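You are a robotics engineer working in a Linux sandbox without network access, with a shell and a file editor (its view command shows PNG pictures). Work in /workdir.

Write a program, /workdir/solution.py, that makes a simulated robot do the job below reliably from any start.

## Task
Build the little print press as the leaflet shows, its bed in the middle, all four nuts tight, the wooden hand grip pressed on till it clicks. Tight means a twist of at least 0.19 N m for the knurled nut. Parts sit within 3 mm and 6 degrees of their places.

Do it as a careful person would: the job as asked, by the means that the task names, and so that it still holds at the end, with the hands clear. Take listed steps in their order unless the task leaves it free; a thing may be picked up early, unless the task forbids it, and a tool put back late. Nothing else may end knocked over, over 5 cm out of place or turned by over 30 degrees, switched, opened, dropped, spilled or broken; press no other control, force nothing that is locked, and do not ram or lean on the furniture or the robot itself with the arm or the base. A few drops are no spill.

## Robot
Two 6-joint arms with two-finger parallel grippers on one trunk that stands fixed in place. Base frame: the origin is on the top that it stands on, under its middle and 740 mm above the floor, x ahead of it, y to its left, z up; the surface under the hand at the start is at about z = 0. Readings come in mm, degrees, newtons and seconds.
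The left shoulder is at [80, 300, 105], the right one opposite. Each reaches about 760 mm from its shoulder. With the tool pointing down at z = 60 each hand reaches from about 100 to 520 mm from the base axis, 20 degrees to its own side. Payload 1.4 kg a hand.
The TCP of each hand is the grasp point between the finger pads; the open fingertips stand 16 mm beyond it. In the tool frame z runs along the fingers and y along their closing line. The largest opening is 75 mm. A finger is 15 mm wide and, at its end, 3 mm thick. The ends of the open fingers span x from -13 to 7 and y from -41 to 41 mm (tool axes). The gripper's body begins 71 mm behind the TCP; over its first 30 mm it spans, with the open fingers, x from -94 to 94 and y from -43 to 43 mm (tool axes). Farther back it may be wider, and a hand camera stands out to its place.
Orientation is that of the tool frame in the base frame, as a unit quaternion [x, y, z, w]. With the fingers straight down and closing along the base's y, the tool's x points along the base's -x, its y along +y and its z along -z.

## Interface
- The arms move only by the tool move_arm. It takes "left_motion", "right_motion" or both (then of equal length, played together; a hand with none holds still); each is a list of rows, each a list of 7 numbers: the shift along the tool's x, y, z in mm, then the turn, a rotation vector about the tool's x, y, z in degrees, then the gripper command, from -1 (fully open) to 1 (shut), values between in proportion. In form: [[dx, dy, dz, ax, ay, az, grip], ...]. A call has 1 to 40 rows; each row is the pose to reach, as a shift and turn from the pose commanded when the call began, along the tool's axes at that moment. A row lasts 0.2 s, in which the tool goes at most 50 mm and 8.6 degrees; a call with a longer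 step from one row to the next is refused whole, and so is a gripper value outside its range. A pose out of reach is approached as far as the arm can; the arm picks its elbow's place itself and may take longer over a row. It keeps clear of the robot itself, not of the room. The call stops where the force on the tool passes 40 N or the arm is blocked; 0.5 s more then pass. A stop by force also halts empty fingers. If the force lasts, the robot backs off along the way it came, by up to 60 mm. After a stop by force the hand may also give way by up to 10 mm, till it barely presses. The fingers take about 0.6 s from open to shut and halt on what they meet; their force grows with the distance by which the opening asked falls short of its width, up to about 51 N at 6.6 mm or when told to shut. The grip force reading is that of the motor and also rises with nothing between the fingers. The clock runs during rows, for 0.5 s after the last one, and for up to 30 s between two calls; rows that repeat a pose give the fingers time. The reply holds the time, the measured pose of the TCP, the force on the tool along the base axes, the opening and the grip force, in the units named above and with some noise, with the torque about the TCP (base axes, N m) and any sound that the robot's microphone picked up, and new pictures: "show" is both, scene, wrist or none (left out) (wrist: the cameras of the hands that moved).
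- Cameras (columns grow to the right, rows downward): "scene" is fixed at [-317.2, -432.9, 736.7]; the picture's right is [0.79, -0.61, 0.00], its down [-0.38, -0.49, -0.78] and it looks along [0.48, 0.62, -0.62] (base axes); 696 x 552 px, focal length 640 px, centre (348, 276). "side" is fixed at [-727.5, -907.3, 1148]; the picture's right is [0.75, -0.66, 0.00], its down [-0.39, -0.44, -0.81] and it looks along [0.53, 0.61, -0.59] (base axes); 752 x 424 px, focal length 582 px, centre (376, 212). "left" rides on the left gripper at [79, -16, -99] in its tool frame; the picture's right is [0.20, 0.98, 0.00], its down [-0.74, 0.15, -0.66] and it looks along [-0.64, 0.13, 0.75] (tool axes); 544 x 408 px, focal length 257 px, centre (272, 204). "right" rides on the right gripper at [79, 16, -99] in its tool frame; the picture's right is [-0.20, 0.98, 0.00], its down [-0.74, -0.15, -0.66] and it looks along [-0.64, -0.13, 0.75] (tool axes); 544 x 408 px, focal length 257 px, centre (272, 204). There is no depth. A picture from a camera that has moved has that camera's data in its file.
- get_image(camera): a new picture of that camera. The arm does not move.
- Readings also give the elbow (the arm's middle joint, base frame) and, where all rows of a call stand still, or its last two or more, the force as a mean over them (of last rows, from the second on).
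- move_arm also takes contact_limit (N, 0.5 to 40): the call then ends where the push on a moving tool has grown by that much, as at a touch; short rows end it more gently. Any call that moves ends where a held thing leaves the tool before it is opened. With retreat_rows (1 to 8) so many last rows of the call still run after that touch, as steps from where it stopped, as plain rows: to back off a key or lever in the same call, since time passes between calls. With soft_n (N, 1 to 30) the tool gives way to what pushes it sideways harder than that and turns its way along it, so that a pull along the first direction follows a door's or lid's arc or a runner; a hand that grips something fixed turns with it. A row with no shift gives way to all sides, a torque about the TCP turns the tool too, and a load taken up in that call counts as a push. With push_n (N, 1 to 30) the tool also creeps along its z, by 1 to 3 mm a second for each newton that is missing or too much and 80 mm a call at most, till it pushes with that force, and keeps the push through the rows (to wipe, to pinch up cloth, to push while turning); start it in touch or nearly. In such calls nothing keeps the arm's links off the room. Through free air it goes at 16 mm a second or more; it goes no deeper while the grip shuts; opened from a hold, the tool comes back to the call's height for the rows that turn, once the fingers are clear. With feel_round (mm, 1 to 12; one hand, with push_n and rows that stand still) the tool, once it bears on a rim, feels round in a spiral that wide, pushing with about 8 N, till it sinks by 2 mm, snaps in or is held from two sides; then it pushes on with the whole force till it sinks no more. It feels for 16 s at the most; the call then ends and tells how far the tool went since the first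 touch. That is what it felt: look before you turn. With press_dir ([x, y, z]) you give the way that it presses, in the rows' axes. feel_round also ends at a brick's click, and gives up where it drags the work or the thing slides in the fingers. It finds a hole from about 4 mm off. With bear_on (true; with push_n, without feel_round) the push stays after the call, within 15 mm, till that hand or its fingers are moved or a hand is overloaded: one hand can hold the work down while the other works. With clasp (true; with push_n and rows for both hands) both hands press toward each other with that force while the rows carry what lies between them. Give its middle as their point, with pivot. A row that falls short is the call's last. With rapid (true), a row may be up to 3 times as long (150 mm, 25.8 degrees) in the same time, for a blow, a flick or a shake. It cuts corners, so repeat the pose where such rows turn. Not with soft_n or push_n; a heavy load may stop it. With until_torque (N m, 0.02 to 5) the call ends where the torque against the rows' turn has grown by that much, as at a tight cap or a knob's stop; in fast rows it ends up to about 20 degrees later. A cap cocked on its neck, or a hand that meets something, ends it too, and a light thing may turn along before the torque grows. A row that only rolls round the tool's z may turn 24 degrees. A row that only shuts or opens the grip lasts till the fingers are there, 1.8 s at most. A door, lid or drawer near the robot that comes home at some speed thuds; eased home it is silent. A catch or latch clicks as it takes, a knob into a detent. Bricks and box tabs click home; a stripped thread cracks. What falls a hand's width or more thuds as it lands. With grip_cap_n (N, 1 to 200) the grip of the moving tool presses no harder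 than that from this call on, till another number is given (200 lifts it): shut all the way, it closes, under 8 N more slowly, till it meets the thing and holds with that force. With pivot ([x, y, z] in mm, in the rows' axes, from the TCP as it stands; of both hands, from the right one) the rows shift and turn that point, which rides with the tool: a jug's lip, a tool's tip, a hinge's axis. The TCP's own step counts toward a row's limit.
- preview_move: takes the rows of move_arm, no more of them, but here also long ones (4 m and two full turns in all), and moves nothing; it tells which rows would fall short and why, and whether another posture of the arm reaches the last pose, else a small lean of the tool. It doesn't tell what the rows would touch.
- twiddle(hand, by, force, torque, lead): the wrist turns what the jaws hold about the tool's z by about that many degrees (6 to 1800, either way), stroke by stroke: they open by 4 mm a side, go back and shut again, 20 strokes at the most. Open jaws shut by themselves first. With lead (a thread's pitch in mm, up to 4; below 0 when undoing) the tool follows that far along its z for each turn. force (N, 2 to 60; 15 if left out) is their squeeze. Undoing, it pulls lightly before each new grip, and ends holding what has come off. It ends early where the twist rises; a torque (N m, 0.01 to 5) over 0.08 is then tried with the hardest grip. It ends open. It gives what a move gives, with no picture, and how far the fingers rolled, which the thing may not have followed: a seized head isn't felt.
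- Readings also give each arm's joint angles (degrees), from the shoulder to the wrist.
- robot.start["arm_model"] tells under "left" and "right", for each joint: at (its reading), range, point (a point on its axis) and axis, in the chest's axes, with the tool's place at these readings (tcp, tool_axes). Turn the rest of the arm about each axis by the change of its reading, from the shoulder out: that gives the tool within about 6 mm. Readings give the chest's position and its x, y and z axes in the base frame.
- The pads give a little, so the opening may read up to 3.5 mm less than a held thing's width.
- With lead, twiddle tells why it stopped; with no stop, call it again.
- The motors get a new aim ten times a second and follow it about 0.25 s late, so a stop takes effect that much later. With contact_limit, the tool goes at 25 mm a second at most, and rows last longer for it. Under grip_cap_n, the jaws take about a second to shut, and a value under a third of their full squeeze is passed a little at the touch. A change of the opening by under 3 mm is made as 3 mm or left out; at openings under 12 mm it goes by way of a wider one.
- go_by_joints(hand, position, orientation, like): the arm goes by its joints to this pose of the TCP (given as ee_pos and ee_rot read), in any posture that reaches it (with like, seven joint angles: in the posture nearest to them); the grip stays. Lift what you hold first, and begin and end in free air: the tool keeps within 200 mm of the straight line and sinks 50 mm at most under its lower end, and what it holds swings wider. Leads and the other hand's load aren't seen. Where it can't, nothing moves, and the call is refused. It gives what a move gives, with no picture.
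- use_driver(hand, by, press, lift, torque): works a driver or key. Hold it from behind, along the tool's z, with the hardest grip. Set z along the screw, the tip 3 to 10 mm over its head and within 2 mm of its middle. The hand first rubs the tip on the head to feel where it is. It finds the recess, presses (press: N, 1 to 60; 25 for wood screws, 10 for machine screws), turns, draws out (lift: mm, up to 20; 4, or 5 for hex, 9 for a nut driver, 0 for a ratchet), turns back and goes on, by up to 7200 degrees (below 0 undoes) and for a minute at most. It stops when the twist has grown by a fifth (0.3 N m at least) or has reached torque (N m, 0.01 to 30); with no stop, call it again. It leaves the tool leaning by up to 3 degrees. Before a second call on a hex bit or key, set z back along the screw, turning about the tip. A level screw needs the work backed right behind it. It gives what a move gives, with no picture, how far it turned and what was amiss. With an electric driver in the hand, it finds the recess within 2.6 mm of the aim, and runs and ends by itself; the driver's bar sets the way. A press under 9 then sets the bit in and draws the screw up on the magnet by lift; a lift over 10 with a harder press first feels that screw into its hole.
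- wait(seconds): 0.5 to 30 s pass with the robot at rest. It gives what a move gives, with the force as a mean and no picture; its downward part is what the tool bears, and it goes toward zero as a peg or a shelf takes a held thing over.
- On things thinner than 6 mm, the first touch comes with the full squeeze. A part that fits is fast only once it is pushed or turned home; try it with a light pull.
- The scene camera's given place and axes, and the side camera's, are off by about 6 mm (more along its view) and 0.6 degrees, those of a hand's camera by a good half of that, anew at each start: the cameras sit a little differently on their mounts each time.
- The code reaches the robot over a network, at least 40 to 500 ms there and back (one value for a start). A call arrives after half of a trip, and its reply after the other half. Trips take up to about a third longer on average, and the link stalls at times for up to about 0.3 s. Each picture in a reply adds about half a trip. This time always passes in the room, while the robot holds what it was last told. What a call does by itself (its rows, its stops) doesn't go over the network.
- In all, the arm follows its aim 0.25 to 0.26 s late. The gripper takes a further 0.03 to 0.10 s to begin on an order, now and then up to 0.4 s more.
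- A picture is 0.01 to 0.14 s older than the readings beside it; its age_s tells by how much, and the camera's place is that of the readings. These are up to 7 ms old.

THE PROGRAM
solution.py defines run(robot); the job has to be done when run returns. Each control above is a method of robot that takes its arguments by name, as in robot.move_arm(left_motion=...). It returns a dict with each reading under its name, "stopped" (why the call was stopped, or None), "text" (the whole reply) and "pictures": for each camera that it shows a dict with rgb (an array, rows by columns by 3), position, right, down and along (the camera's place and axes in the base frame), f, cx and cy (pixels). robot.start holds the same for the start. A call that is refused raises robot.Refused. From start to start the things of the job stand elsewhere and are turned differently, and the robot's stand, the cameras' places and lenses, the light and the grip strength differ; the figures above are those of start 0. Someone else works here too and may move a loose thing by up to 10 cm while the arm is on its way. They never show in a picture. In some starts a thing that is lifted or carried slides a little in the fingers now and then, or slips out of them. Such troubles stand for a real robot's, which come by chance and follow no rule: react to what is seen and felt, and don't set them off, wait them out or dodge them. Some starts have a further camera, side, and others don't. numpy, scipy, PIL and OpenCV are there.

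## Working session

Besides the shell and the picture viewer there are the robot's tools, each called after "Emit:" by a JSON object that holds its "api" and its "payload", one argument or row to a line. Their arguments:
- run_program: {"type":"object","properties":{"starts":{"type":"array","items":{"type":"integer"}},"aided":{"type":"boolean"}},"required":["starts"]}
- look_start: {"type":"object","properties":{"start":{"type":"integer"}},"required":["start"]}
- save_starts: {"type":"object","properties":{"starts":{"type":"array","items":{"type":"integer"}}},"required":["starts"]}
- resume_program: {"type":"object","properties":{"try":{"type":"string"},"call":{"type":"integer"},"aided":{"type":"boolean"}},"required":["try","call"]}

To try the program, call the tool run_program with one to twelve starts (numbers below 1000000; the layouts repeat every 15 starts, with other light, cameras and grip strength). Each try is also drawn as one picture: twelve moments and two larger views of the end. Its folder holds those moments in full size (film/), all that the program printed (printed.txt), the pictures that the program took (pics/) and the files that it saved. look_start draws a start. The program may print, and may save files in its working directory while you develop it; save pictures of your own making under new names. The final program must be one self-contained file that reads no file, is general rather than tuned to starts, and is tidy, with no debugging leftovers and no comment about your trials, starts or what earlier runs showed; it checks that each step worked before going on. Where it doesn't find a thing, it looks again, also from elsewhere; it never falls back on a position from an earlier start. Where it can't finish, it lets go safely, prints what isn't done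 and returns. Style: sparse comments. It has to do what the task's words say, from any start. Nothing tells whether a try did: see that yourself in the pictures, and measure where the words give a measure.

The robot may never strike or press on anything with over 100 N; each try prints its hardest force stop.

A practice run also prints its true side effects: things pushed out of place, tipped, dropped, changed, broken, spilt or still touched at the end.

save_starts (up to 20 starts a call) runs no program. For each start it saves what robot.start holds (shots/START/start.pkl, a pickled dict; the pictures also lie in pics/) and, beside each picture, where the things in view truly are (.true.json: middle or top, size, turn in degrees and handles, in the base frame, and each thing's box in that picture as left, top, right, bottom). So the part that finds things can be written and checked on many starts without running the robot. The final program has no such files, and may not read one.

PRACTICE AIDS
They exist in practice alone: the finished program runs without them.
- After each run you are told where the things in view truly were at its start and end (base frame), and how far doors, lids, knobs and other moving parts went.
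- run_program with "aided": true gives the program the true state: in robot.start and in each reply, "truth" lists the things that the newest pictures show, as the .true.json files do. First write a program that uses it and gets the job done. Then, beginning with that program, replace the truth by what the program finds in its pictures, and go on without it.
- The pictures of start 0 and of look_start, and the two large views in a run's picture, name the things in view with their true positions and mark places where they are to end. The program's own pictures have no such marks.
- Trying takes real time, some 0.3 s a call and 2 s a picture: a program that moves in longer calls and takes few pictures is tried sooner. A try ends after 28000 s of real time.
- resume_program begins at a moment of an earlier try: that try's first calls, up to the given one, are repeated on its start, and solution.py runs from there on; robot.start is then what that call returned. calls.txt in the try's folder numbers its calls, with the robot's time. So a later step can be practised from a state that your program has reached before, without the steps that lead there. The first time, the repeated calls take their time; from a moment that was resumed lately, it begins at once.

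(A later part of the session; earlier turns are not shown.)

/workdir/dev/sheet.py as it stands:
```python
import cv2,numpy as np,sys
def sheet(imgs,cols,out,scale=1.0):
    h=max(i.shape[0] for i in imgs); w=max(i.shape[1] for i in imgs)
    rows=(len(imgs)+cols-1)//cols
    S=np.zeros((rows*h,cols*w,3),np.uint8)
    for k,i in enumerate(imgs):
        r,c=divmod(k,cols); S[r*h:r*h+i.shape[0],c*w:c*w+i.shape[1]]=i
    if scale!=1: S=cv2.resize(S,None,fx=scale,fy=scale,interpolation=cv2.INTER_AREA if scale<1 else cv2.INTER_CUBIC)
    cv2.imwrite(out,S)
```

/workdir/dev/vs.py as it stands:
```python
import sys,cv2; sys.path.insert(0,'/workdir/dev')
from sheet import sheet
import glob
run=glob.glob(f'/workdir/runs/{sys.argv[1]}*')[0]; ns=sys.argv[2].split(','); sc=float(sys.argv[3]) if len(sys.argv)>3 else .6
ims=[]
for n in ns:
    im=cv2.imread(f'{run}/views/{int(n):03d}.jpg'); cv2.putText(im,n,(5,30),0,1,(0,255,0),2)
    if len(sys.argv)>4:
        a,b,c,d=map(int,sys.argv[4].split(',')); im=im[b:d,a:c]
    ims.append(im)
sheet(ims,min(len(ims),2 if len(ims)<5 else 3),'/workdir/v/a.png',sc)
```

```bash
cd /workdir; cat src/a_geom.py src/d_body.py; cat dev/dbg.py; cat dev/wrapper.py
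```

```text
"""Assemble the little print press with two soft arms, guided by the hand cameras."""
import collections
import functools
import itertools
import re

import cv2
import numpy as np
from scipy import ndimage
from scipy.spatial.transform import Rotation


# ---------------------------------------------------------------- geometry (mm, 4x4 poses)

EYE = np.eye(3)
UP = EYE[2]
RNG = np.random.default_rng(0)


def pose(rot=EYE, pos=(0, 0, 0)):
    m = np.eye(4)
    m[:3, :3], m[:3, 3] = rot, pos
    return m


def shift(x=0.0, y=0.0, z=0.0):
    return pose(pos=(x, y, z))


def turn(axis, degrees):
    c, s = np.cos(np.radians(degrees)), np.sin(np.radians(degrees))
    i, j = (axis + 1) % 3, (axis + 2) % 3
    m = np.eye(4)
    m[i, i], m[i, j], m[j, i], m[j, j] = c, -s, s, c
    return m


def flat(x, y, z, yaw):
    return shift(x, y, z) @ turn(2, yaw)


def inv(m):
    return pose(m[:3, :3].T, -m[:3, :3].T @ m[:3, 3])


def carry(m, points):
    return np.asarray(points) @ m[:3, :3].T + m[:3, 3]


def exp6(x):
    return pose(cv2.Rodrigues(np.array(x[3:], float))[0], x[:3])


def log6(m):
    return np.r_[m[:3, 3], Rotation.from_matrix(m[:3, :3]).as_rotvec()]


def adjoint(m):
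    """Takes a small motion from the axes of m into the axes that m is given in."""
    a = np.zeros((6, 6))
    a[:3, :3] = a[3:, 3:] = m[:3, :3]
    a[:3, 3:] = np.cross(EYE, m[:3, 3]) @ m[:3, :3]
    return a


def spread(mm, degrees):
    return np.diag(np.r_[np.broadcast_to(mm, 3), np.radians(np.broadcast_to(degrees, 3))] ** 2)


def apart(a, b):
    x = log6(inv(a) @ b)
    return np.linalg.norm(x[:3]), np.degrees(np.linalg.norm(x[3:]))


def between(a, b, mm, degrees):
    """Poses on the straight way from a to b, without a."""
    x = log6(inv(a) @ b)
    n = int(max(1, np.ceil(np.linalg.norm(x[:3]) / mm), np.ceil(np.degrees(np.linalg.norm(x[3:])) / degrees)))
    return [a @ exp6(x * i / n) for i in range(1, n + 1)]


def heading(m):
    return np.degrees(np.arctan2(m[1, 0], m[0, 0]))


def wrap(degrees, period=360):
    return (degrees + period / 2) % period - period / 2


DOWN = turn(1, 180)


def pointing(yaw, pitch=0.0, lean=0.0):
    """The tool's attitude: camera behind, looking along yaw, fingers pitched forward and leant aside."""
    return turn(2, yaw) @ turn(0, lean) @ turn(1, -pitch) @ DOWN


class Shape:
    """Boxes and rods along the axes, with the edges that a camera can find on them."""

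    def __init__(self, colour=None, rough=0.0):
        self.colour, self.rough = colour, rough
        self.centres, self.halves, self.axes = np.zeros((0, 3)), np.zeros((0, 3)), np.zeros((0, 3))
        self.painted = np.zeros(0, bool)
        self.lines, self.limbs = [], []

    def solid(self, centre, half, axis=None, painted=True):
        self.centres, self.halves = np.vstack([self.centres, centre]), np.vstack([self.halves, half])
        self.axes = np.vstack([self.axes, np.zeros(3) if axis is None else EYE[axis]])
        self.painted = np.r_[self.painted, painted]
        return self

    def line(self, p, q, step=3.0):
        p, d = np.array(p, float), np.subtract(q, p)
        n = max(1, int(np.linalg.norm(d) / step))
        self.lines.append((p + np.outer(np.arange(n) + 0.5, d / n), np.tile(d / np.linalg.norm(d), (n, 1)), np.zeros((n, 3))))
        return self

    def loop(self, corners, step=3.0):
        for p, q in zip(corners, np.roll(corners, -1, 0)):
            self.line(p, q, step)
        return self

    def ring(self, centre, axis, radius, n=14):
        a = (np.arange(n)[:, None] + 0.5) * 2 * np.pi / n
        u, v = EYE[(axis + 1) % 3], EYE[(axis + 2) % 3]
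        self.lines.append((centre + radius * (np.cos(a) * u + np.sin(a) * v), np.cos(a) * v - np.sin(a) * u, np.zeros((n, 3))))
        return self

    def prism(self, outline, half_width, step=3.0):
        """Edges of an outline in x and z, drawn out along y."""
        for y in (-half_width, half_width):
            self.loop([(x, y, z) for x, z in outline], step)
        for x, z in outline:
            self.line((x, -half_width, z), (x, half_width, z), step * 0.7)
        return self

    def slab(self, half_x, half_y, bottom, top, step=3.0):
        self.solid((0, 0, (bottom + top) / 2), (half_x, half_y, (top - bottom) / 2))
        return self.prism([(-half_x, bottom), (half_x, bottom), (half_x, top), (-half_x, top)], half_y, step)

    def rod(self, centre, axis, radius, low, high, step=3.0, painted=True):
        middle = np.array(centre, float) + EYE[axis] * (low + high) / 2
        self.solid(middle, np.where(EYE[axis] > 0, (high - low) / 2, radius), axis, painted)
        n = max(1, int((high - low) / step))
        self.limbs.append((middle, axis, radius, ((np.arange(n) + 0.5) / n - 0.5) * (high - low)))
        return self

    def edges(self, eye):
        """Points on the edges, their directions, the way out for those on a rod's side, and each edge's number."""
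        lines = list(self.lines)
        for middle, axis, radius, along in self.limbs:
            out = (eye - middle) * (1 - EYE[axis])
            k = min(1.0, radius / np.linalg.norm(out))
            out /= np.linalg.norm(out)
            for side in (1, -1):
                rim = np.tile(k * out + side * np.sqrt(1 - k * k) * np.cross(EYE[axis], out), (len(along), 1))
                lines.append((middle + radius * rim + np.outer(along, EYE[axis]), np.tile(EYE[axis], (len(along), 1)), rim))
        numbers = np.repeat(np.arange(len(lines)), [len(line[0]) for line in lines])
        return *map(np.vstack, zip(*lines)), numbers

    def entry(self, eye, points, grow=0.0):
        """For each solid and ray from eye to a point (reached at 1): where the ray goes in."""
        d = points - eye
        d = np.where(np.abs(d) < 1e-9, 1e-9, d)[None]
        o, half = (eye - self.centres)[:, None], self.halves[:, None] + grow
        a, b = (-half - o) / d, (half - o) / d
        near, far = np.minimum(a, b).max(2), np.maximum(a, b).min(2)
        rods = self.axes.any(1)
        if rods.any():
            across = 1 - self.axes[rods][:, None]
            dd, od = (d * d * across).sum(2), (o[rods] * d * across).sum(2)
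            root = od * od - dd * ((o[rods] ** 2 * across).sum(2) - (half[rods] * across).max(2) ** 2)
            width = np.sqrt(np.maximum(root, 0))
            near[rods] = np.where(root > 0, np.maximum(near[rods], (-od - width) / dd), np.inf)
            far[rods] = np.minimum(far[rods], (width - od) / dd)
        return np.where((near < far) & (far > 0), near, np.inf)

    def distance(self, points):
        d = np.abs(points[None] - self.centres[:, None])
        q = d - self.halves[:, None]
        rods = self.axes.any(1)
        if rods.any():
            axes, half = self.axes[rods][:, None], self.halves[rods][:, None]
            radial = np.sqrt((d[rods] ** 2 * (1 - axes)).sum(2)) - (half * (1 - axes)).max(2)
            q[rods] = np.stack([radial, (q[rods] * axes).sum(2), np.full_like(radial, -1e3)], 2)
        return (np.sqrt((np.maximum(q, 0) ** 2).sum(2)) + np.minimum(q.max(2), 0)).min(0)

    def moved(self, m):
        """A copy, turned by right angles and shifted."""
        shape, rot = Shape(self.colour, self.rough), m[:3, :3].round()
        shape.centres, shape.painted = carry(m, self.centres), self.painted
        shape.halves, shape.axes = self.halves @ np.abs(rot.T), self.axes @ np.abs(rot.T)
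        shape.lines = [(carry(m, points), tangents @ rot.T, outs) for points, tangents, outs in self.lines]
        shape.limbs = [(carry(m, middle), np.abs(rot[:, axis]).argmax(), *rest) for middle, axis, *rest in self.limbs]
        return shape

    def cages(self):
        """For each solid, points that span it."""
        box = np.array(list(itertools.product((1, -1), repeat=3)))
        drum = np.array([(z, np.cos(a), np.sin(a)) for z in (1, -1) for a in np.radians(np.arange(0, 360, 30))])
        return [centre + half * (np.roll(drum, axis.argmax(), 1) if axis.any() else box)
                for centre, half, axis in zip(self.centres, self.halves, self.axes)]

    def bounds(self):
        return (self.centres - self.halves).min(0), (self.centres + self.halves).max(0)

    def corners(self):
        return np.array(list(itertools.product(*np.transpose(self.bounds()))))

    def core(self):
        """Points spread through the painted solids."""
        points = RNG.uniform(*self.bounds(), (6000, 3))
        paint = Shape()
        for i in np.flatnonzero(self.painted):
            paint.solid(self.centres[i], self.halves[i], self.axes[i].argmax() if self.axes[i].any() else None)
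        return points[paint.distance(points) < 0][:400]

    def hull(self):
        """Points on the outside, for clearance checks."""
        points = np.vstack([self.edges(eye)[0] for eye in ((500, 900, 0), (-500, 0, 900))])[::2]
        return np.c_[points, np.zeros(len(points))]


# ---------------------------------------------------------------- the arms' build

LINKS = ((20, 0, 0), (0, 0, 264), (245, 0, 60), (74, 0, 0), (0, 0, 0), (166.3, 0, -44))
JOINT_AXES = (2, 1, 1, 1, 2, 0)
LOW, HIGH = np.array([-173, -88, -88, -88, -88, -118]), np.array([148, 118, 85, 88, 88, 118])
OPEN = 75.0
# The four middle joints with the hand drawn up, and drawn in.
TUCKS = ((-8, -8, 75, 0), (-42, 26, 80, 0))
# A finger's cross-sections: z, front x, back x, thickness.
FINGER = np.array([(16, 7.5, -5, 3), (2, 7.5, -17.3, 5), (-7, 7.5, -23.3, 6.5), (-31, 8, -41, 15.2),
                   (-53, 9, -67, 25), (-63, 10, -90, 25)])
# The balls by which the robot itself reckons a finger.
FINGER_GUARDS = np.array([(2, 3, 2, 13), (0, 17, -52, 17), (-33, -12, -53, 45)])
# Balls round the arm: the joint that carries each, its centre and its radius.
LINK_BALLS = ((1, (0, 0, 190), 38), (2, (0, 0, 0), 50), (2, (55, 0, 55), 48), (2, (120, 0, 60), 38), (2, (185, 0, 60), 38),
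              (3, (0, 0, 0), 46), (3, (40, 0, 40), 36), (3, (74, 0, 55), 38), (3, (74, 0, 0), 38))


def frames(foot, q):
    """The frame of each joint, and last that of the tool."""
    m, out = shift(*foot), []
    for axis, angle, link in zip(JOINT_AXES, q, LINKS):
        m = m @ turn(axis, angle)
        out.append(m)
        m = m @ shift(*link)
    return out + [m @ turn(1, 90)]


def joints(foot, tool):
    """The joint angles for tool poses; a pose out of reach gets a stretched elbow."""
    wrist = tool[..., :3, :] @ (-44, 0, -166.3, 1) - foot
    swing = np.arctan2(wrist[..., 1], wrist[..., 0])
    c, s = np.cos(swing)[..., None], np.sin(swing)[..., None]
    ahead, aside = c * tool[..., 0, :] + s * tool[..., 1, :], c * tool[..., 1, :] - s * tool[..., 0, :]
    pitch = np.arctan2(-tool[..., 2, 2], ahead[..., 2])
    out = np.hypot(wrist[..., 0], wrist[..., 1]) - 20 - 74 * np.cos(pitch)
    up, fore = wrist[..., 2] + 74 * np.sin(pitch), np.hypot(245, 60)
    bend = np.arccos(np.clip((out ** 2 + up ** 2 - 264 ** 2 - fore ** 2) / (2 * 264 * fore), -1, 1))
    shoulder = np.arctan2(out, up) - np.arctan2(fore * np.sin(bend), 264 + fore * np.cos(bend))
    elbow = bend - np.arctan2(245, 60)
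    return np.degrees(np.stack([swing, shoulder, elbow, pitch - shoulder - elbow, np.arcsin(np.clip(aside[..., 2], -1, 1)),
                                np.arctan2(aside[..., 0], aside[..., 1])], -1))


def leeway(foot, q):
    """Degrees left to the nearest joint limit, or to a nearly stretched elbow."""
    q = q * (np.sign(foot[1]), 1, 1, 1, 1, 1)
    return np.minimum(np.minimum(q - LOW, HIGH - q).min(-1), (q[..., 2] + 56) / 2)


def jacobian(chain):
    """The tool's motion in its own axes for a degree of each joint."""
    back = inv(chain[-1])
    return np.radians(np.transpose([adjoint(back @ m)[:, 3 + axis] for m, axis in zip(chain, JOINT_AXES)]))


def gravity_load(chain):
    """Rough torque of the arm's weight on the shoulder, elbow and first two wrist joints (N m)."""
    at = [m[:3, 3] for m in chain]
    masses = (((at[1] + at[2]) / 2, 10), ((at[2] + at[3]) / 2, 10), (at[4], 7), (carry(chain[6], (-35, 0, -90)), 8))
    return np.array([np.cross(sum((p - at[j]) * weight for p, weight in masses[j - 1:]), -UP) @ chain[j][:3, JOINT_AXES[j]]
                     for j in range(1, 5)]) / 1000


def finger_points():
    points = []
    for z in np.linspace(16, -63, 18):
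        front, back, thick = (np.interp(-z, -FINGER[:, 0], FINGER[:, i]) for i in (1, 2, 3))
        points += [(x, y, z, 0) for x in np.linspace(back, front, int((front - back) / 5) + 2) for y in (0, thick)]
        points += [(x, y, z, 0) for y in np.linspace(0, thick, int(thick / 5) + 2)[1:-1] for x in (back, front)]
    return np.array(points)


FINGER_POINTS = finger_points()
PALM = np.array([(x, y, z, 6) for x in np.linspace(-87, 4, 12) for y in np.linspace(-44, 44, 12) for z in (-69, -82)
                 if z == -69 or abs(y) == 44 or x in (-87, 4)])


def housing_balls(sign):
    """The gripper's motor, the camera and its stick."""
    return np.array([(-44, 0, -105, 36), (-44, 0, -140, 36), (5, -8 * sign, -125, 16), (30, -11 * sign, -120, 14),
                     (55, -14 * sign, -115, 14), (85, -17 * sign, -107, 25)], float)


Hand = collections.namedtuple("Hand", "balls guards")
MIRROR = (1, -1, 1, 1)


def hand_balls(sign, gap):
    finger, guard = FINGER_POINTS + (0, gap / 2, 0, 0), FINGER_GUARDS + (0, gap / 2, 0, 0)
    return Hand(np.vstack([finger, finger * MIRROR, PALM, housing_balls(sign)]),
                np.vstack([guard, guard * MIRROR, (85, -19 * sign, -110, 23)]))


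def guard_gap(foot, q, guards):
    """About how far a hand is from where the robot halts it, short of its own feet and upper arm."""
    chain = frames(foot, q)
    points, other = carry(chain[-1], guards[:, :3]), foot * (1, -1, 1)
    starts = np.array([carry(chain[1], (-9, 0, -16)), carry(chain[0], (8, 0, -1)), other, foot - (0, 67, 67), other - (0, 67, 67)])
    runs = np.array([280 * chain[1][:3, 2], UP, UP, (0, 134, 0), (0, 134, 0)])
    off = points[:, None] - starts
    off -= np.clip((off * runs).sum(2) / (runs ** 2).sum(1), 0, 1)[..., None] * runs
    return (np.linalg.norm(off, axis=2) - (40, 48, 55, 38, 38) - guards[:, 3:]).min()


def hand_shape(sign, gap):
    shape = Shape().solid((-41.5, 0, -75.5), (51.5, 50, 12.5))
    for side, z in itertools.product((1, -1), (-60, -52, -44, -36, -28, -20, -12, -4, 4, 12)):
        front, back, thick = (np.interp(2 - z, -FINGER[:, 0], FINGER[:, i]) for i in (1, 2, 3))
        shape.solid(((front + back) / 2, side * (gap + thick) / 2, z), ((front - back) / 2, thick / 2, 4))
    for *centre, radius in housing_balls(sign):
        shape.solid(centre, (radius,) * 3, 2)
    return shape


def link_balls(chain):
    return np.array([(*carry(chain[j], centre), radius) for j, centre, radius in LINK_BALLS])


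def placed(m, balls):
    return np.c_[carry(m, balls[:, :3]), balls[:, 3]]


def finger_outline():
    """The open fingers' outline as the hand camera sees it."""
    shape = Shape().solid((0, 0, -80), (30, 40, 1))
    for side in (1, -1):
        inner = [(x, side * OPEN / 2, z) for x, z in ((7, 16), (-4.8, 16), (-17.3, 2), (-23.3, -7), (-37.3, -27))]
        outer = [(7, side * (OPEN / 2 + y), z) for y, z in ((0, 16), (2.55, 16), (6.35, -7), (15.1, -31))]
        for corners in (inner, outer):
            for p, q in zip(corners, corners[1:]):
                shape.line(p, q, 1.4)
    return shape


FINGERS = Kind("fingers", finger_outline())


def trunk_shape(feet):
    shape = Shape().solid((0, 0, 30), (58, 58, 30), 2).solid((-10, 0, 400), (42, 42, 400), 2)
    for x, y, z in feet:
        shape.solid((x, y, 32), (42, 42, 32), 2).solid((x + 8, y, z), (52, 52, 45), 2).solid((x, y, 2), (40, 102, 2))
    return shape


class Room:
    """What one arm has to keep clear of."""

    FAR = 36.0

    def __init__(self, arm, obstacles, left_edge):
        self.arm, self.left_edge, self.offset = arm, left_edge, arm.q - arm.read_q
        self.obstacles = [(shape, inv(at)) for shape, at in obstacles]
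        boxes = np.array([carry(at, shape.corners()) for shape, at in obstacles])
        self.lows, self.highs = boxes.min(1), boxes.max(1)

    def gaps_to(self, balls):
        points, radii = balls[:, :3], balls[:, 3]
        low, high = points - (radii + self.FAR)[:, None], points + (radii + self.FAR)[:, None]
        gaps = np.full(len(self.obstacles), self.FAR)
        for i in np.flatnonzero(((self.lows < high.max(0)) & (self.highs > low.min(0))).all(1)):
            near = ((high > self.lows[i]) & (low < self.highs[i])).all(1)
            if near.any():
                shape, back = self.obstacles[i]
                gaps[i] = min(self.FAR, (shape.distance(carry(back, points[near])) - radii[near]).min())
        return gaps

    def gaps(self, q, hand):
        """The arm's distance from the table, the wall, itself and each obstacle."""
        chain = frames(self.arm.foot, q)
        balls, links = placed(chain[-1], hand.balls), link_balls(chain)
        both = np.vstack([balls, links])
        own = carry(inv(chain[1]), balls[:, :3])
        own[:, 2] -= np.clip(own[:, 2], 0, 264)
        own = (np.linalg.norm(own, axis=1) - balls[:, 3]).min() - 40
        own = min(own, (guard_gap(self.arm.foot, q - self.offset, hand.guards) + 2) / 2.3)
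        # The gap to its own body is known well, so it needs less to spare.
        bounds = (both[:, 2] - both[:, 3]).min(), self.left_edge - (both[:, 1] + both[:, 3]).max(), own + 3 * max(0, own - 5)
        return np.concatenate([bounds, np.minimum(self.gaps_to(balls), self.gaps_to(links))])

    def clearance(self, q, hand):
        return self.gaps(q, hand).min()

    def routes(self, start, goal, hand):
        """Clear ways from start to goal, each as the joint angles to pass."""
        foot, ends = self.arm.foot, []
        # Near its ends a way may be as tight as they are, but overlap only what they overlap.
        for q in (start, goal):
            gaps = self.gaps(q, hand)
            ends.append((frames(foot, q)[-1][:3, 3], np.minimum(gaps, max(gaps.min(), 0)) - 1.5))

        def clear(a, b, margin=10):
            length, t = np.radians(np.abs(b - a)) @ (480, 450, 400, 260, 190, 110) + 1, 0.0
            while t < 1:
                q = a + t * (b - a)
                tcp = frames(foot, q)[-1][:3, 3]
                needed = np.minimum(*(gaps + 0.2 * np.linalg.norm(tcp - p) for p, gaps in ends))
                spare = (self.gaps(q, hand) - np.minimum(margin, needed)).min()
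                if spare < 0:
                    return False
                t += (spare + 9) / length
            return True

        def tucked(q, share, tuck):
            return q + share * (np.r_[q[0], tuck, q[5]] - q)

        def allowed(q):
            return leeway(foot, q) >= min(4, leeway(foot, start), leeway(foot, goal))

        shares = sorted(itertools.product((0, 0.2, 0.45, 0.7, 1), repeat=2), key=sum)
        for margin, tuck, (a, b) in itertools.product((16, 10), TUCKS, shares):
            stops = [start, tucked(start, a, tuck), tucked(goal, b, tuck), goal]
            if all(map(allowed, stops)) and all(clear(p, q, margin) for p, q in zip(stops, stops[1:]) if np.any(p != q)):
                yield stops
        # Else grow a tree of ways from each end till the two meet.
        trees = [[start]], [[goal]]
        for step in range(700):
            near, far = trees[step % 2], trees[1 - step % 2]
            way = near[RNG.integers(len(near))]
            if RNG.random() < 0.4:
                q = joints(foot, shift(*RNG.normal((0, 0, 40), 22)) @ frames(foot, way[-1])[-1])
            else:
                q = tucked(way[-1], RNG.random() / 2, TUCKS[RNG.integers(2)]) + RNG.normal(0, (14, 10, 10, 8, 12, 22)) * RNG.random()
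            if allowed(q) and clear(way[-1], q):
                near.append(way + [q])
                rest = min(far, key=lambda other: np.abs(other[-1] - q).max() + RNG.uniform(0, 30))
                if clear(q, rest[-1]):
                    stops = near[-1] + rest[::-1]
                    yield stops[::-1] if step % 2 else stops
import numpy as np, cv2, os, time, pickle
np.set_printoptions(precision=2,suppress=True,linewidth=200)
class G: scene=None; f=None; n=0; view=None; img=None; quiet=False; calls=0; clock=0; save=True; t0=time.time(); fits=[]; views={}
def fmt(a):
    if isinstance(a,(float,np.floating)): return '%.2f'%a
    return str(a)
def note(*a):
    if G.quiet: return
    if G.f is None: G.f=open('out.txt','w')
    G.f.write('[%d %.0f] '%(G.calls,G.clock)+' '.join(fmt(x) for x in a)+'\n'); G.f.flush()
def flush():
    if G.img is not None and G.save:
        os.makedirs('views',exist_ok=True); cv2.imwrite('views/%03d.jpg'%G.n,G.img[::-1,::-1],[1,92]); G.img=None
def note_view(view,arm):
    flush(); G.n+=1; G.view=view; G.views[G.n]=dict(camera=view.camera.copy(),free=np.packbits(view.free),tool=arm.at,side=arm.side,gap=arm.gap,call=len(G.spy.L)-1)
    im=(255*(view.rgb[:,:,::-1]/255.)**.8).astype('u1'); G.img=cv2.resize(im,None,fx=2,fy=2,interpolation=cv2.INTER_CUBIC)
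    note('view',G.n,arm.side,'tcp',arm.at[:3,3],'gap',arm.gap,'q',arm.read_q.round())
def note_fit(tag,kind,fit):
    import sol
    at=fit.view.camera@fit.seen
    G.fits.append((tag,kind.name,fit.quality,fit.colour,fit.share,at)); keep_fit(tag,kind,fit)
    note('  ',tag,kind.name,'q %.2f c %.2f s %.2f'%(fit.quality,fit.colour,fit.share),at[:3,3].round(1),'yaw %.1f'%sol.heading(at),'far %.0f'%np.linalg.norm(fit.seen[:3,3]))
    if G.img is not None and (tag!='anew' or fit.quality>.55):
        col=(0,255,0) if fit.quality>.62 else (255,0,255)
        for q in sol.Outline(fit.view,fit.shape,fit.seen,fit.others).uv: cv2.circle(G.img,tuple(np.int32(np.round(((q+.5)*2-.5)*16))),9,col,-1,cv2.LINE_AA,4)
class Spy:
    def __init__(s,robot): G.spy=s; s.r=robot; s.start=robot.start; s.Refused=robot.Refused; s.L=[('start',{},robot.start)]
    def __getattr__(s,name):
        def call(**k):
            r=getattr(s.r,name)(**k); G.calls+=1; G.clock=r.get('clock',G.clock); s.L.append((name,k,r))
            snd=[l for l in r['text'].split('\n') if 'sound' in l or 'hear' in l or 'microphone' in l]
            if snd: note('SOUND',snd)
            return r
        return call
    def save(s): flush(); pickle.dump(s.L,open('log.pkl','wb')); pickle.dump((G.views,G.kept),open('fits.pkl','wb'))
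def keep_fit(tag,kind,fit):
    import sol
    names={id(k.shape):('shape',k.name) for k in (sol.BASE,)+sol.PARTS}; names.update({id(k.stand):('stand',k.name) for k in sol.PARTS if k.stand})
    held=any(a.load and a.load.kind is kind and sol.apart(a.load.at,fit.view.camera@fit.guess)[0]<12 for a in G.scene.arms) if G.scene else False
    G.kept.append((G.n,tag,kind.name,fit.quality,fit.seen,fit.view.camera.copy(),dict(guess=fit.guess,prior=fit.prior,held=held,own=kind.family is kind,others=[(names.get(id(s)),a) for s,a in fit.others])))
G.kept=[]
def _consts():
    import sol
    return {k.name:k for k in (sol.BASE,sol.FINGERS)+sol.PARTS}
def note_state(job):
    G.scene=job.scene
    if G.quiet: return
    C=_consts(); ids={id(v):k for k,v in C.items()}; ids[id(job.robot)]='robot'
    class P(pickle.Pickler):
        def persistent_id(s,o): return ids.get(id(o))
    os.makedirs('states',exist_ok=True); lf=job.scene.leaflet; poses,lf.poses=lf.poses,None
    P(open('states/%d.pkl'%G.calls,'wb')).dump(job); lf.poses=poses
def load_state(path,robot):
    import sol
    C=_consts(); C['robot']=robot
    class U(pickle.Unpickler):
        def persistent_load(s,k): return C[k]
    job=U(open(path,'rb')).load(); sc=job.scene; sc.leaflet.poses=sol.Leaflet().poses
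    for a in sc.arms: slot=sc.slots[a.side]; a.errors=sc.state[slot[0]:slot[-1]+1]
    G.calls=int(os.path.basename(path)[:-4]); return job
class Dropper(Spy):
    "practice only: lets a carried part go at a random moment"
    def __init__(s,robot,p,kinds=None):
        Spy.__init__(s,robot); s.p=p; s.kinds=kinds; s.rng=np.random.default_rng(int(sum(robot.start['left_ee_pos'])*100)); s.count={}
    def move_arm(s,**k):
        import sol
        plain=Spy.__getattr__(s,'move_arm'); key=[n for n in k if n.endswith('_motion')][0]; rows=k[key]
        arm=G.scene and G.scene.arms[key[0]=='r']
        if not (arm and arm.load and arm.gap>3 and len(k)==1 and len(rows)>7 and np.linalg.norm(rows[-1][:3])>90): return plain(**k)
        name=arm.load.kind.name
        if s.count.get(name,0)>=arm.load.kind.family.count or (s.kinds and name not in s.kinds) or s.rng.random()>s.p: return plain(**k)
        s.count[name]=s.count.get(name,0)+1
        i=int(s.rng.integers(1,len(rows)-2)); g=1-2*min(75,arm.gap+14)/75
        plain(**{key:rows[:i]+[r[:6]+[g] for r in rows[i:i+2]]+[rows[i+1][:6]+[g]]})
        r=dict(plain(**{key:[[0]*6+[1]]*2})); r['stopped']='test drop'
        note('DROP',name,r[arm.side+'_ee_pos']); return r
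import sys; sys.path[:0]=['/workdir','/workdir/dev']
import traceback, dbg, seed, exp
from sol import *
def run(robot):
    p,*kinds=open('/workdir/dev/drops.txt').read().strip().split(',')
    spy=dbg.Dropper(robot,float(p),kinds) if float(p) else dbg.Spy(robot)
    try:
        if robot.start['clock']>1: exp.resumed(dbg.load_state(open('/workdir/dev/resume.txt').read().strip(),spy))
        else: exp.fresh(spy)
    except Exception:
        dbg.note(traceback.format_exc()); print(traceback.format_exc()[-100:])
    finally: spy.save()
```

```bash
cd /workdir; ls runs | tail -14; grep -nE "TROUBLE" runs/038_start117/out.txt; for r in runs/038_*; do echo $r $(grep -c TROUBLE $r/out.txt) $(tail -1 $r/out.txt | cut -c1-20); grep TROUBLE $r/out.txt | cut -c1-100; done
```

```text
036_start91
037_start99
038_start105
038_start106
038_start107
038_start108
038_start109
038_start110
038_start111
038_start112
038_start113
038_start114
038_start115
038_start117
643:[637 1138] TROUBLE the nut is not where it was
812:[789 1399] TROUBLE the nut cannot be made out in the hand
runs/038_start105 1 [1121 2106] BED 1.16
[103 220] TROUBLE the short bearing block is not where it was
runs/038_start106 1 [1135 2071] BED -1.2
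[544 987] TROUBLE the yoke is not where it was
runs/038_start107 12 [524 1072] TROUBLE n
[138 281] TROUBLE the base is not where it was
[263 515] TROUBLE the base is not where it was
[288 567] TROUBLE no way to take the white guide roller to its place
[304 609] TROUBLE the white guide roller is not where it was
[330 657] TROUBLE the base is not where it was
[349 694] TROUBLE no way to take the white guide roller to its place
[363 722] TROUBLE the white guide roller is not where it was
[411 823] TROUBLE the white guide roller has slid in the fingers
[456 887] TROUBLE no way to take the white guide roller to its place
[474 936] TROUBLE no way to take the white guide roller to its place
[492 974] TROUBLE no way to take the white guide roller to its place
[524 1072] TROUBLE no way to take the white guide roller to its place
runs/038_start108 2 [1281 2113] BED 0.27
[369 630] TROUBLE the fingers missed the lino block
[752 1249] TROUBLE the nut is not where it was
runs/038_start109 0 [1079 1750] BED -1.4
runs/038_start110 4 [1190 2079] BED 1.23
[103 185] TROUBLE the arm's own body is in the way to the short bearing block
[234 402] TROUBLE the white guide roller has slipped
[283 488] TROUBLE the white guide roller has slid in the fingers
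[1186 2076] TROUBLE the bed cannot be made out
runs/038_start111 12 [1740 2570] BED -0.1
[168 282] TROUBLE the base is not where it was
[195 326] TROUBLE the fingers missed the white guide roller
[342 526] TROUBLE the white guide roller does not go onto its guides
[368 567] TROUBLE the fingers missed the white guide roller
[372 572] TROUBLE no way to take the white guide roller to its place
[429 664] TROUBLE the base is not where it was
[512 794] TROUBLE no way to take the lino block to its place
[660 1020] TROUBLE the base is not where it was
[800 1214] TROUBLE the base is not where it was
[944 1434] TROUBLE the fingers missed the nut
[971 1474] TROUBLE the fingers missed the nut
[1268 1882] TROUBLE the fingers missed the nut
runs/038_start112 0 [996 1742] BED -0.59
runs/038_start113 3 [1108 2113] BED -1.6
[344 635] TROUBLE the tall bearing block has slipped
[534 989] TROUBLE the yoke has slipped
[703 1305] TROUBLE the nut is not where it was
runs/038_start114 0 [1143 1733] BED -1.3
runs/038_start115 1 [1166 2063] BED -1.3
[113 221] TROUBLE the short bearing block is not where it was
runs/038_start117 2 [1197 2124] BED 0.17
[637 1138] TROUBLE the nut is not where it was
[789 1399] TROUBLE the nut cannot be made out in the hand
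```

```bash
cd /workdir; sed -n 785,815p runs/038_start117/out.txt | cut -c1-170
```

```text
[766 1371]    learn press base d [ 0.09 -0.05  0.13] [ 0.19  0.37 -0.02] strain 1.4
[768 1374]   stop right stopped in row 4 (right hand): the force on the tool changed by as much as was asked; the commanded pose now lies on the row's line, as far along 
[768 1374] peck nut dist 15.60 aim 7.50 [0.3 0.1 0.8]
[771 1377] view 126 right tcp [235.09  50.33 137.7 ] gap 24.70 q [ 53.  15.  -3.  63.  37. -64.]
[771 1377]    measure yoke q 0.98 c 0.98 s 0.45 [206.6  39.3  74.3] yaw -146.1 far 162
[771 1377]    learn yoke d [ 0.79 -0.54 -0.07] [-0.15  0.26 -0.3 ] strain 2.0
[771 1377]    measure press base q 0.96 c 0.97 s 0.05 [236.   -3.6  -0.2] yaw 125.2 far 185
[771 1377]    learn press base d [ 0.96 -0.12 -0.33] [0.14 0.43 0.39] strain 3.8
[771 1377]    measure nut q 0.86 c 0.31 s 0.14 [231.7  55.3 114.2] yaw 124.3 far 143
[771 1377]    learn nut d [ 0.26  0.25 -0.26] [ 0.4  -0.28  0.  ] strain 0.5
[777 1384]   stop right stopped in row 3 (right hand): the force on the tool changed by as much as was asked; the commanded pose now lies on the row's line, as far along 
[777 1384] peck nut dist 15.73 aim 7.50 [-0.6 -0.4  0.8]
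[780 1387] view 127 right tcp [234.2   51.72 136.91] gap 24.70 q [ 53.  15.  -3.  63.  37. -64.]
[780 1387]    measure yoke q 0.96 c 0.96 s 0.66 [208.   38.4  74.4] yaw -146.2 far 159
[780 1387]    learn yoke d [-0.29  1.6   0.29] [-0.42 -0.01 -0.44] strain 4.3
[780 1387]    measure press base q 0.94 c 1.00 s 0.06 [236.3  -4.6  -0.2] yaw 124.6 far 183
[780 1387]    learn press base d [-0.07  0.26 -0.29] [ 0.05 -0.17 -0.25] strain 1.0
[780 1387]    measure nut q 0.79 c 0.43 s 0.14 [229.8  57.1 113.8] yaw 124.6 far 143
[780 1387]    learn nut d [-0.03  0.12  0.28] [ 0.26 -0.96  0.  ] strain 0.3
[785 1394]   stop right stopped in row 4 (right hand): the force on the tool changed by as much as was asked; the commanded pose now lies on the row's line, as far along 
[785 1394] peck nut dist 14.64 aim 7.50 [-0.6 -1.1 -0.1]
[788 1397] view 128 right tcp [234.47  50.44 137.97] gap 24.70 q [ 53.  15.  -3.  63.  37. -65.]
[788 1397]    measure yoke q 0.99 c 0.97 s 0.41 [206.2  39.6  74.6] yaw -146.1 far 162
[788 1397]    learn yoke d [ 0.6  -1.31  0.35] [-0.17  0.18 -0.09] strain 3.2
[788 1397]    measure press base q 0.91 c 0.98 s 0.05 [235.7  -3.5  -0.2] yaw 125.0 far 185
[788 1397]    learn press base d [ 1.04  0.08 -0.27] [0.06 0.2  0.27] strain 2.2
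[788 1397]    measure nut q 0.00 c 0.00 s 0.00 [231.4  55.4 114.2] yaw 124.8 far 143
[789 1399] TROUBLE the nut cannot be made out in the hand
[792 1410]   stop right stopped in row 22 (right hand): the force on the tool changed by as much as was asked; the commanded pose now lies on the row's line, as far along
[800 1425] view 129 right tcp [288.16 -96.22 174.55] gap 74.60 q [ 21. -21.  35.  46.  24.  97.]
[800 1425]    anew nut q 0.00 c 0.00 s 0.00 [221.   -8.9  14. ] yaw 10.0 far 290
```

```bash
cd /workdir; python dev/vs.py 038_start117 126,128 0.8
```

```text
(no output)
```

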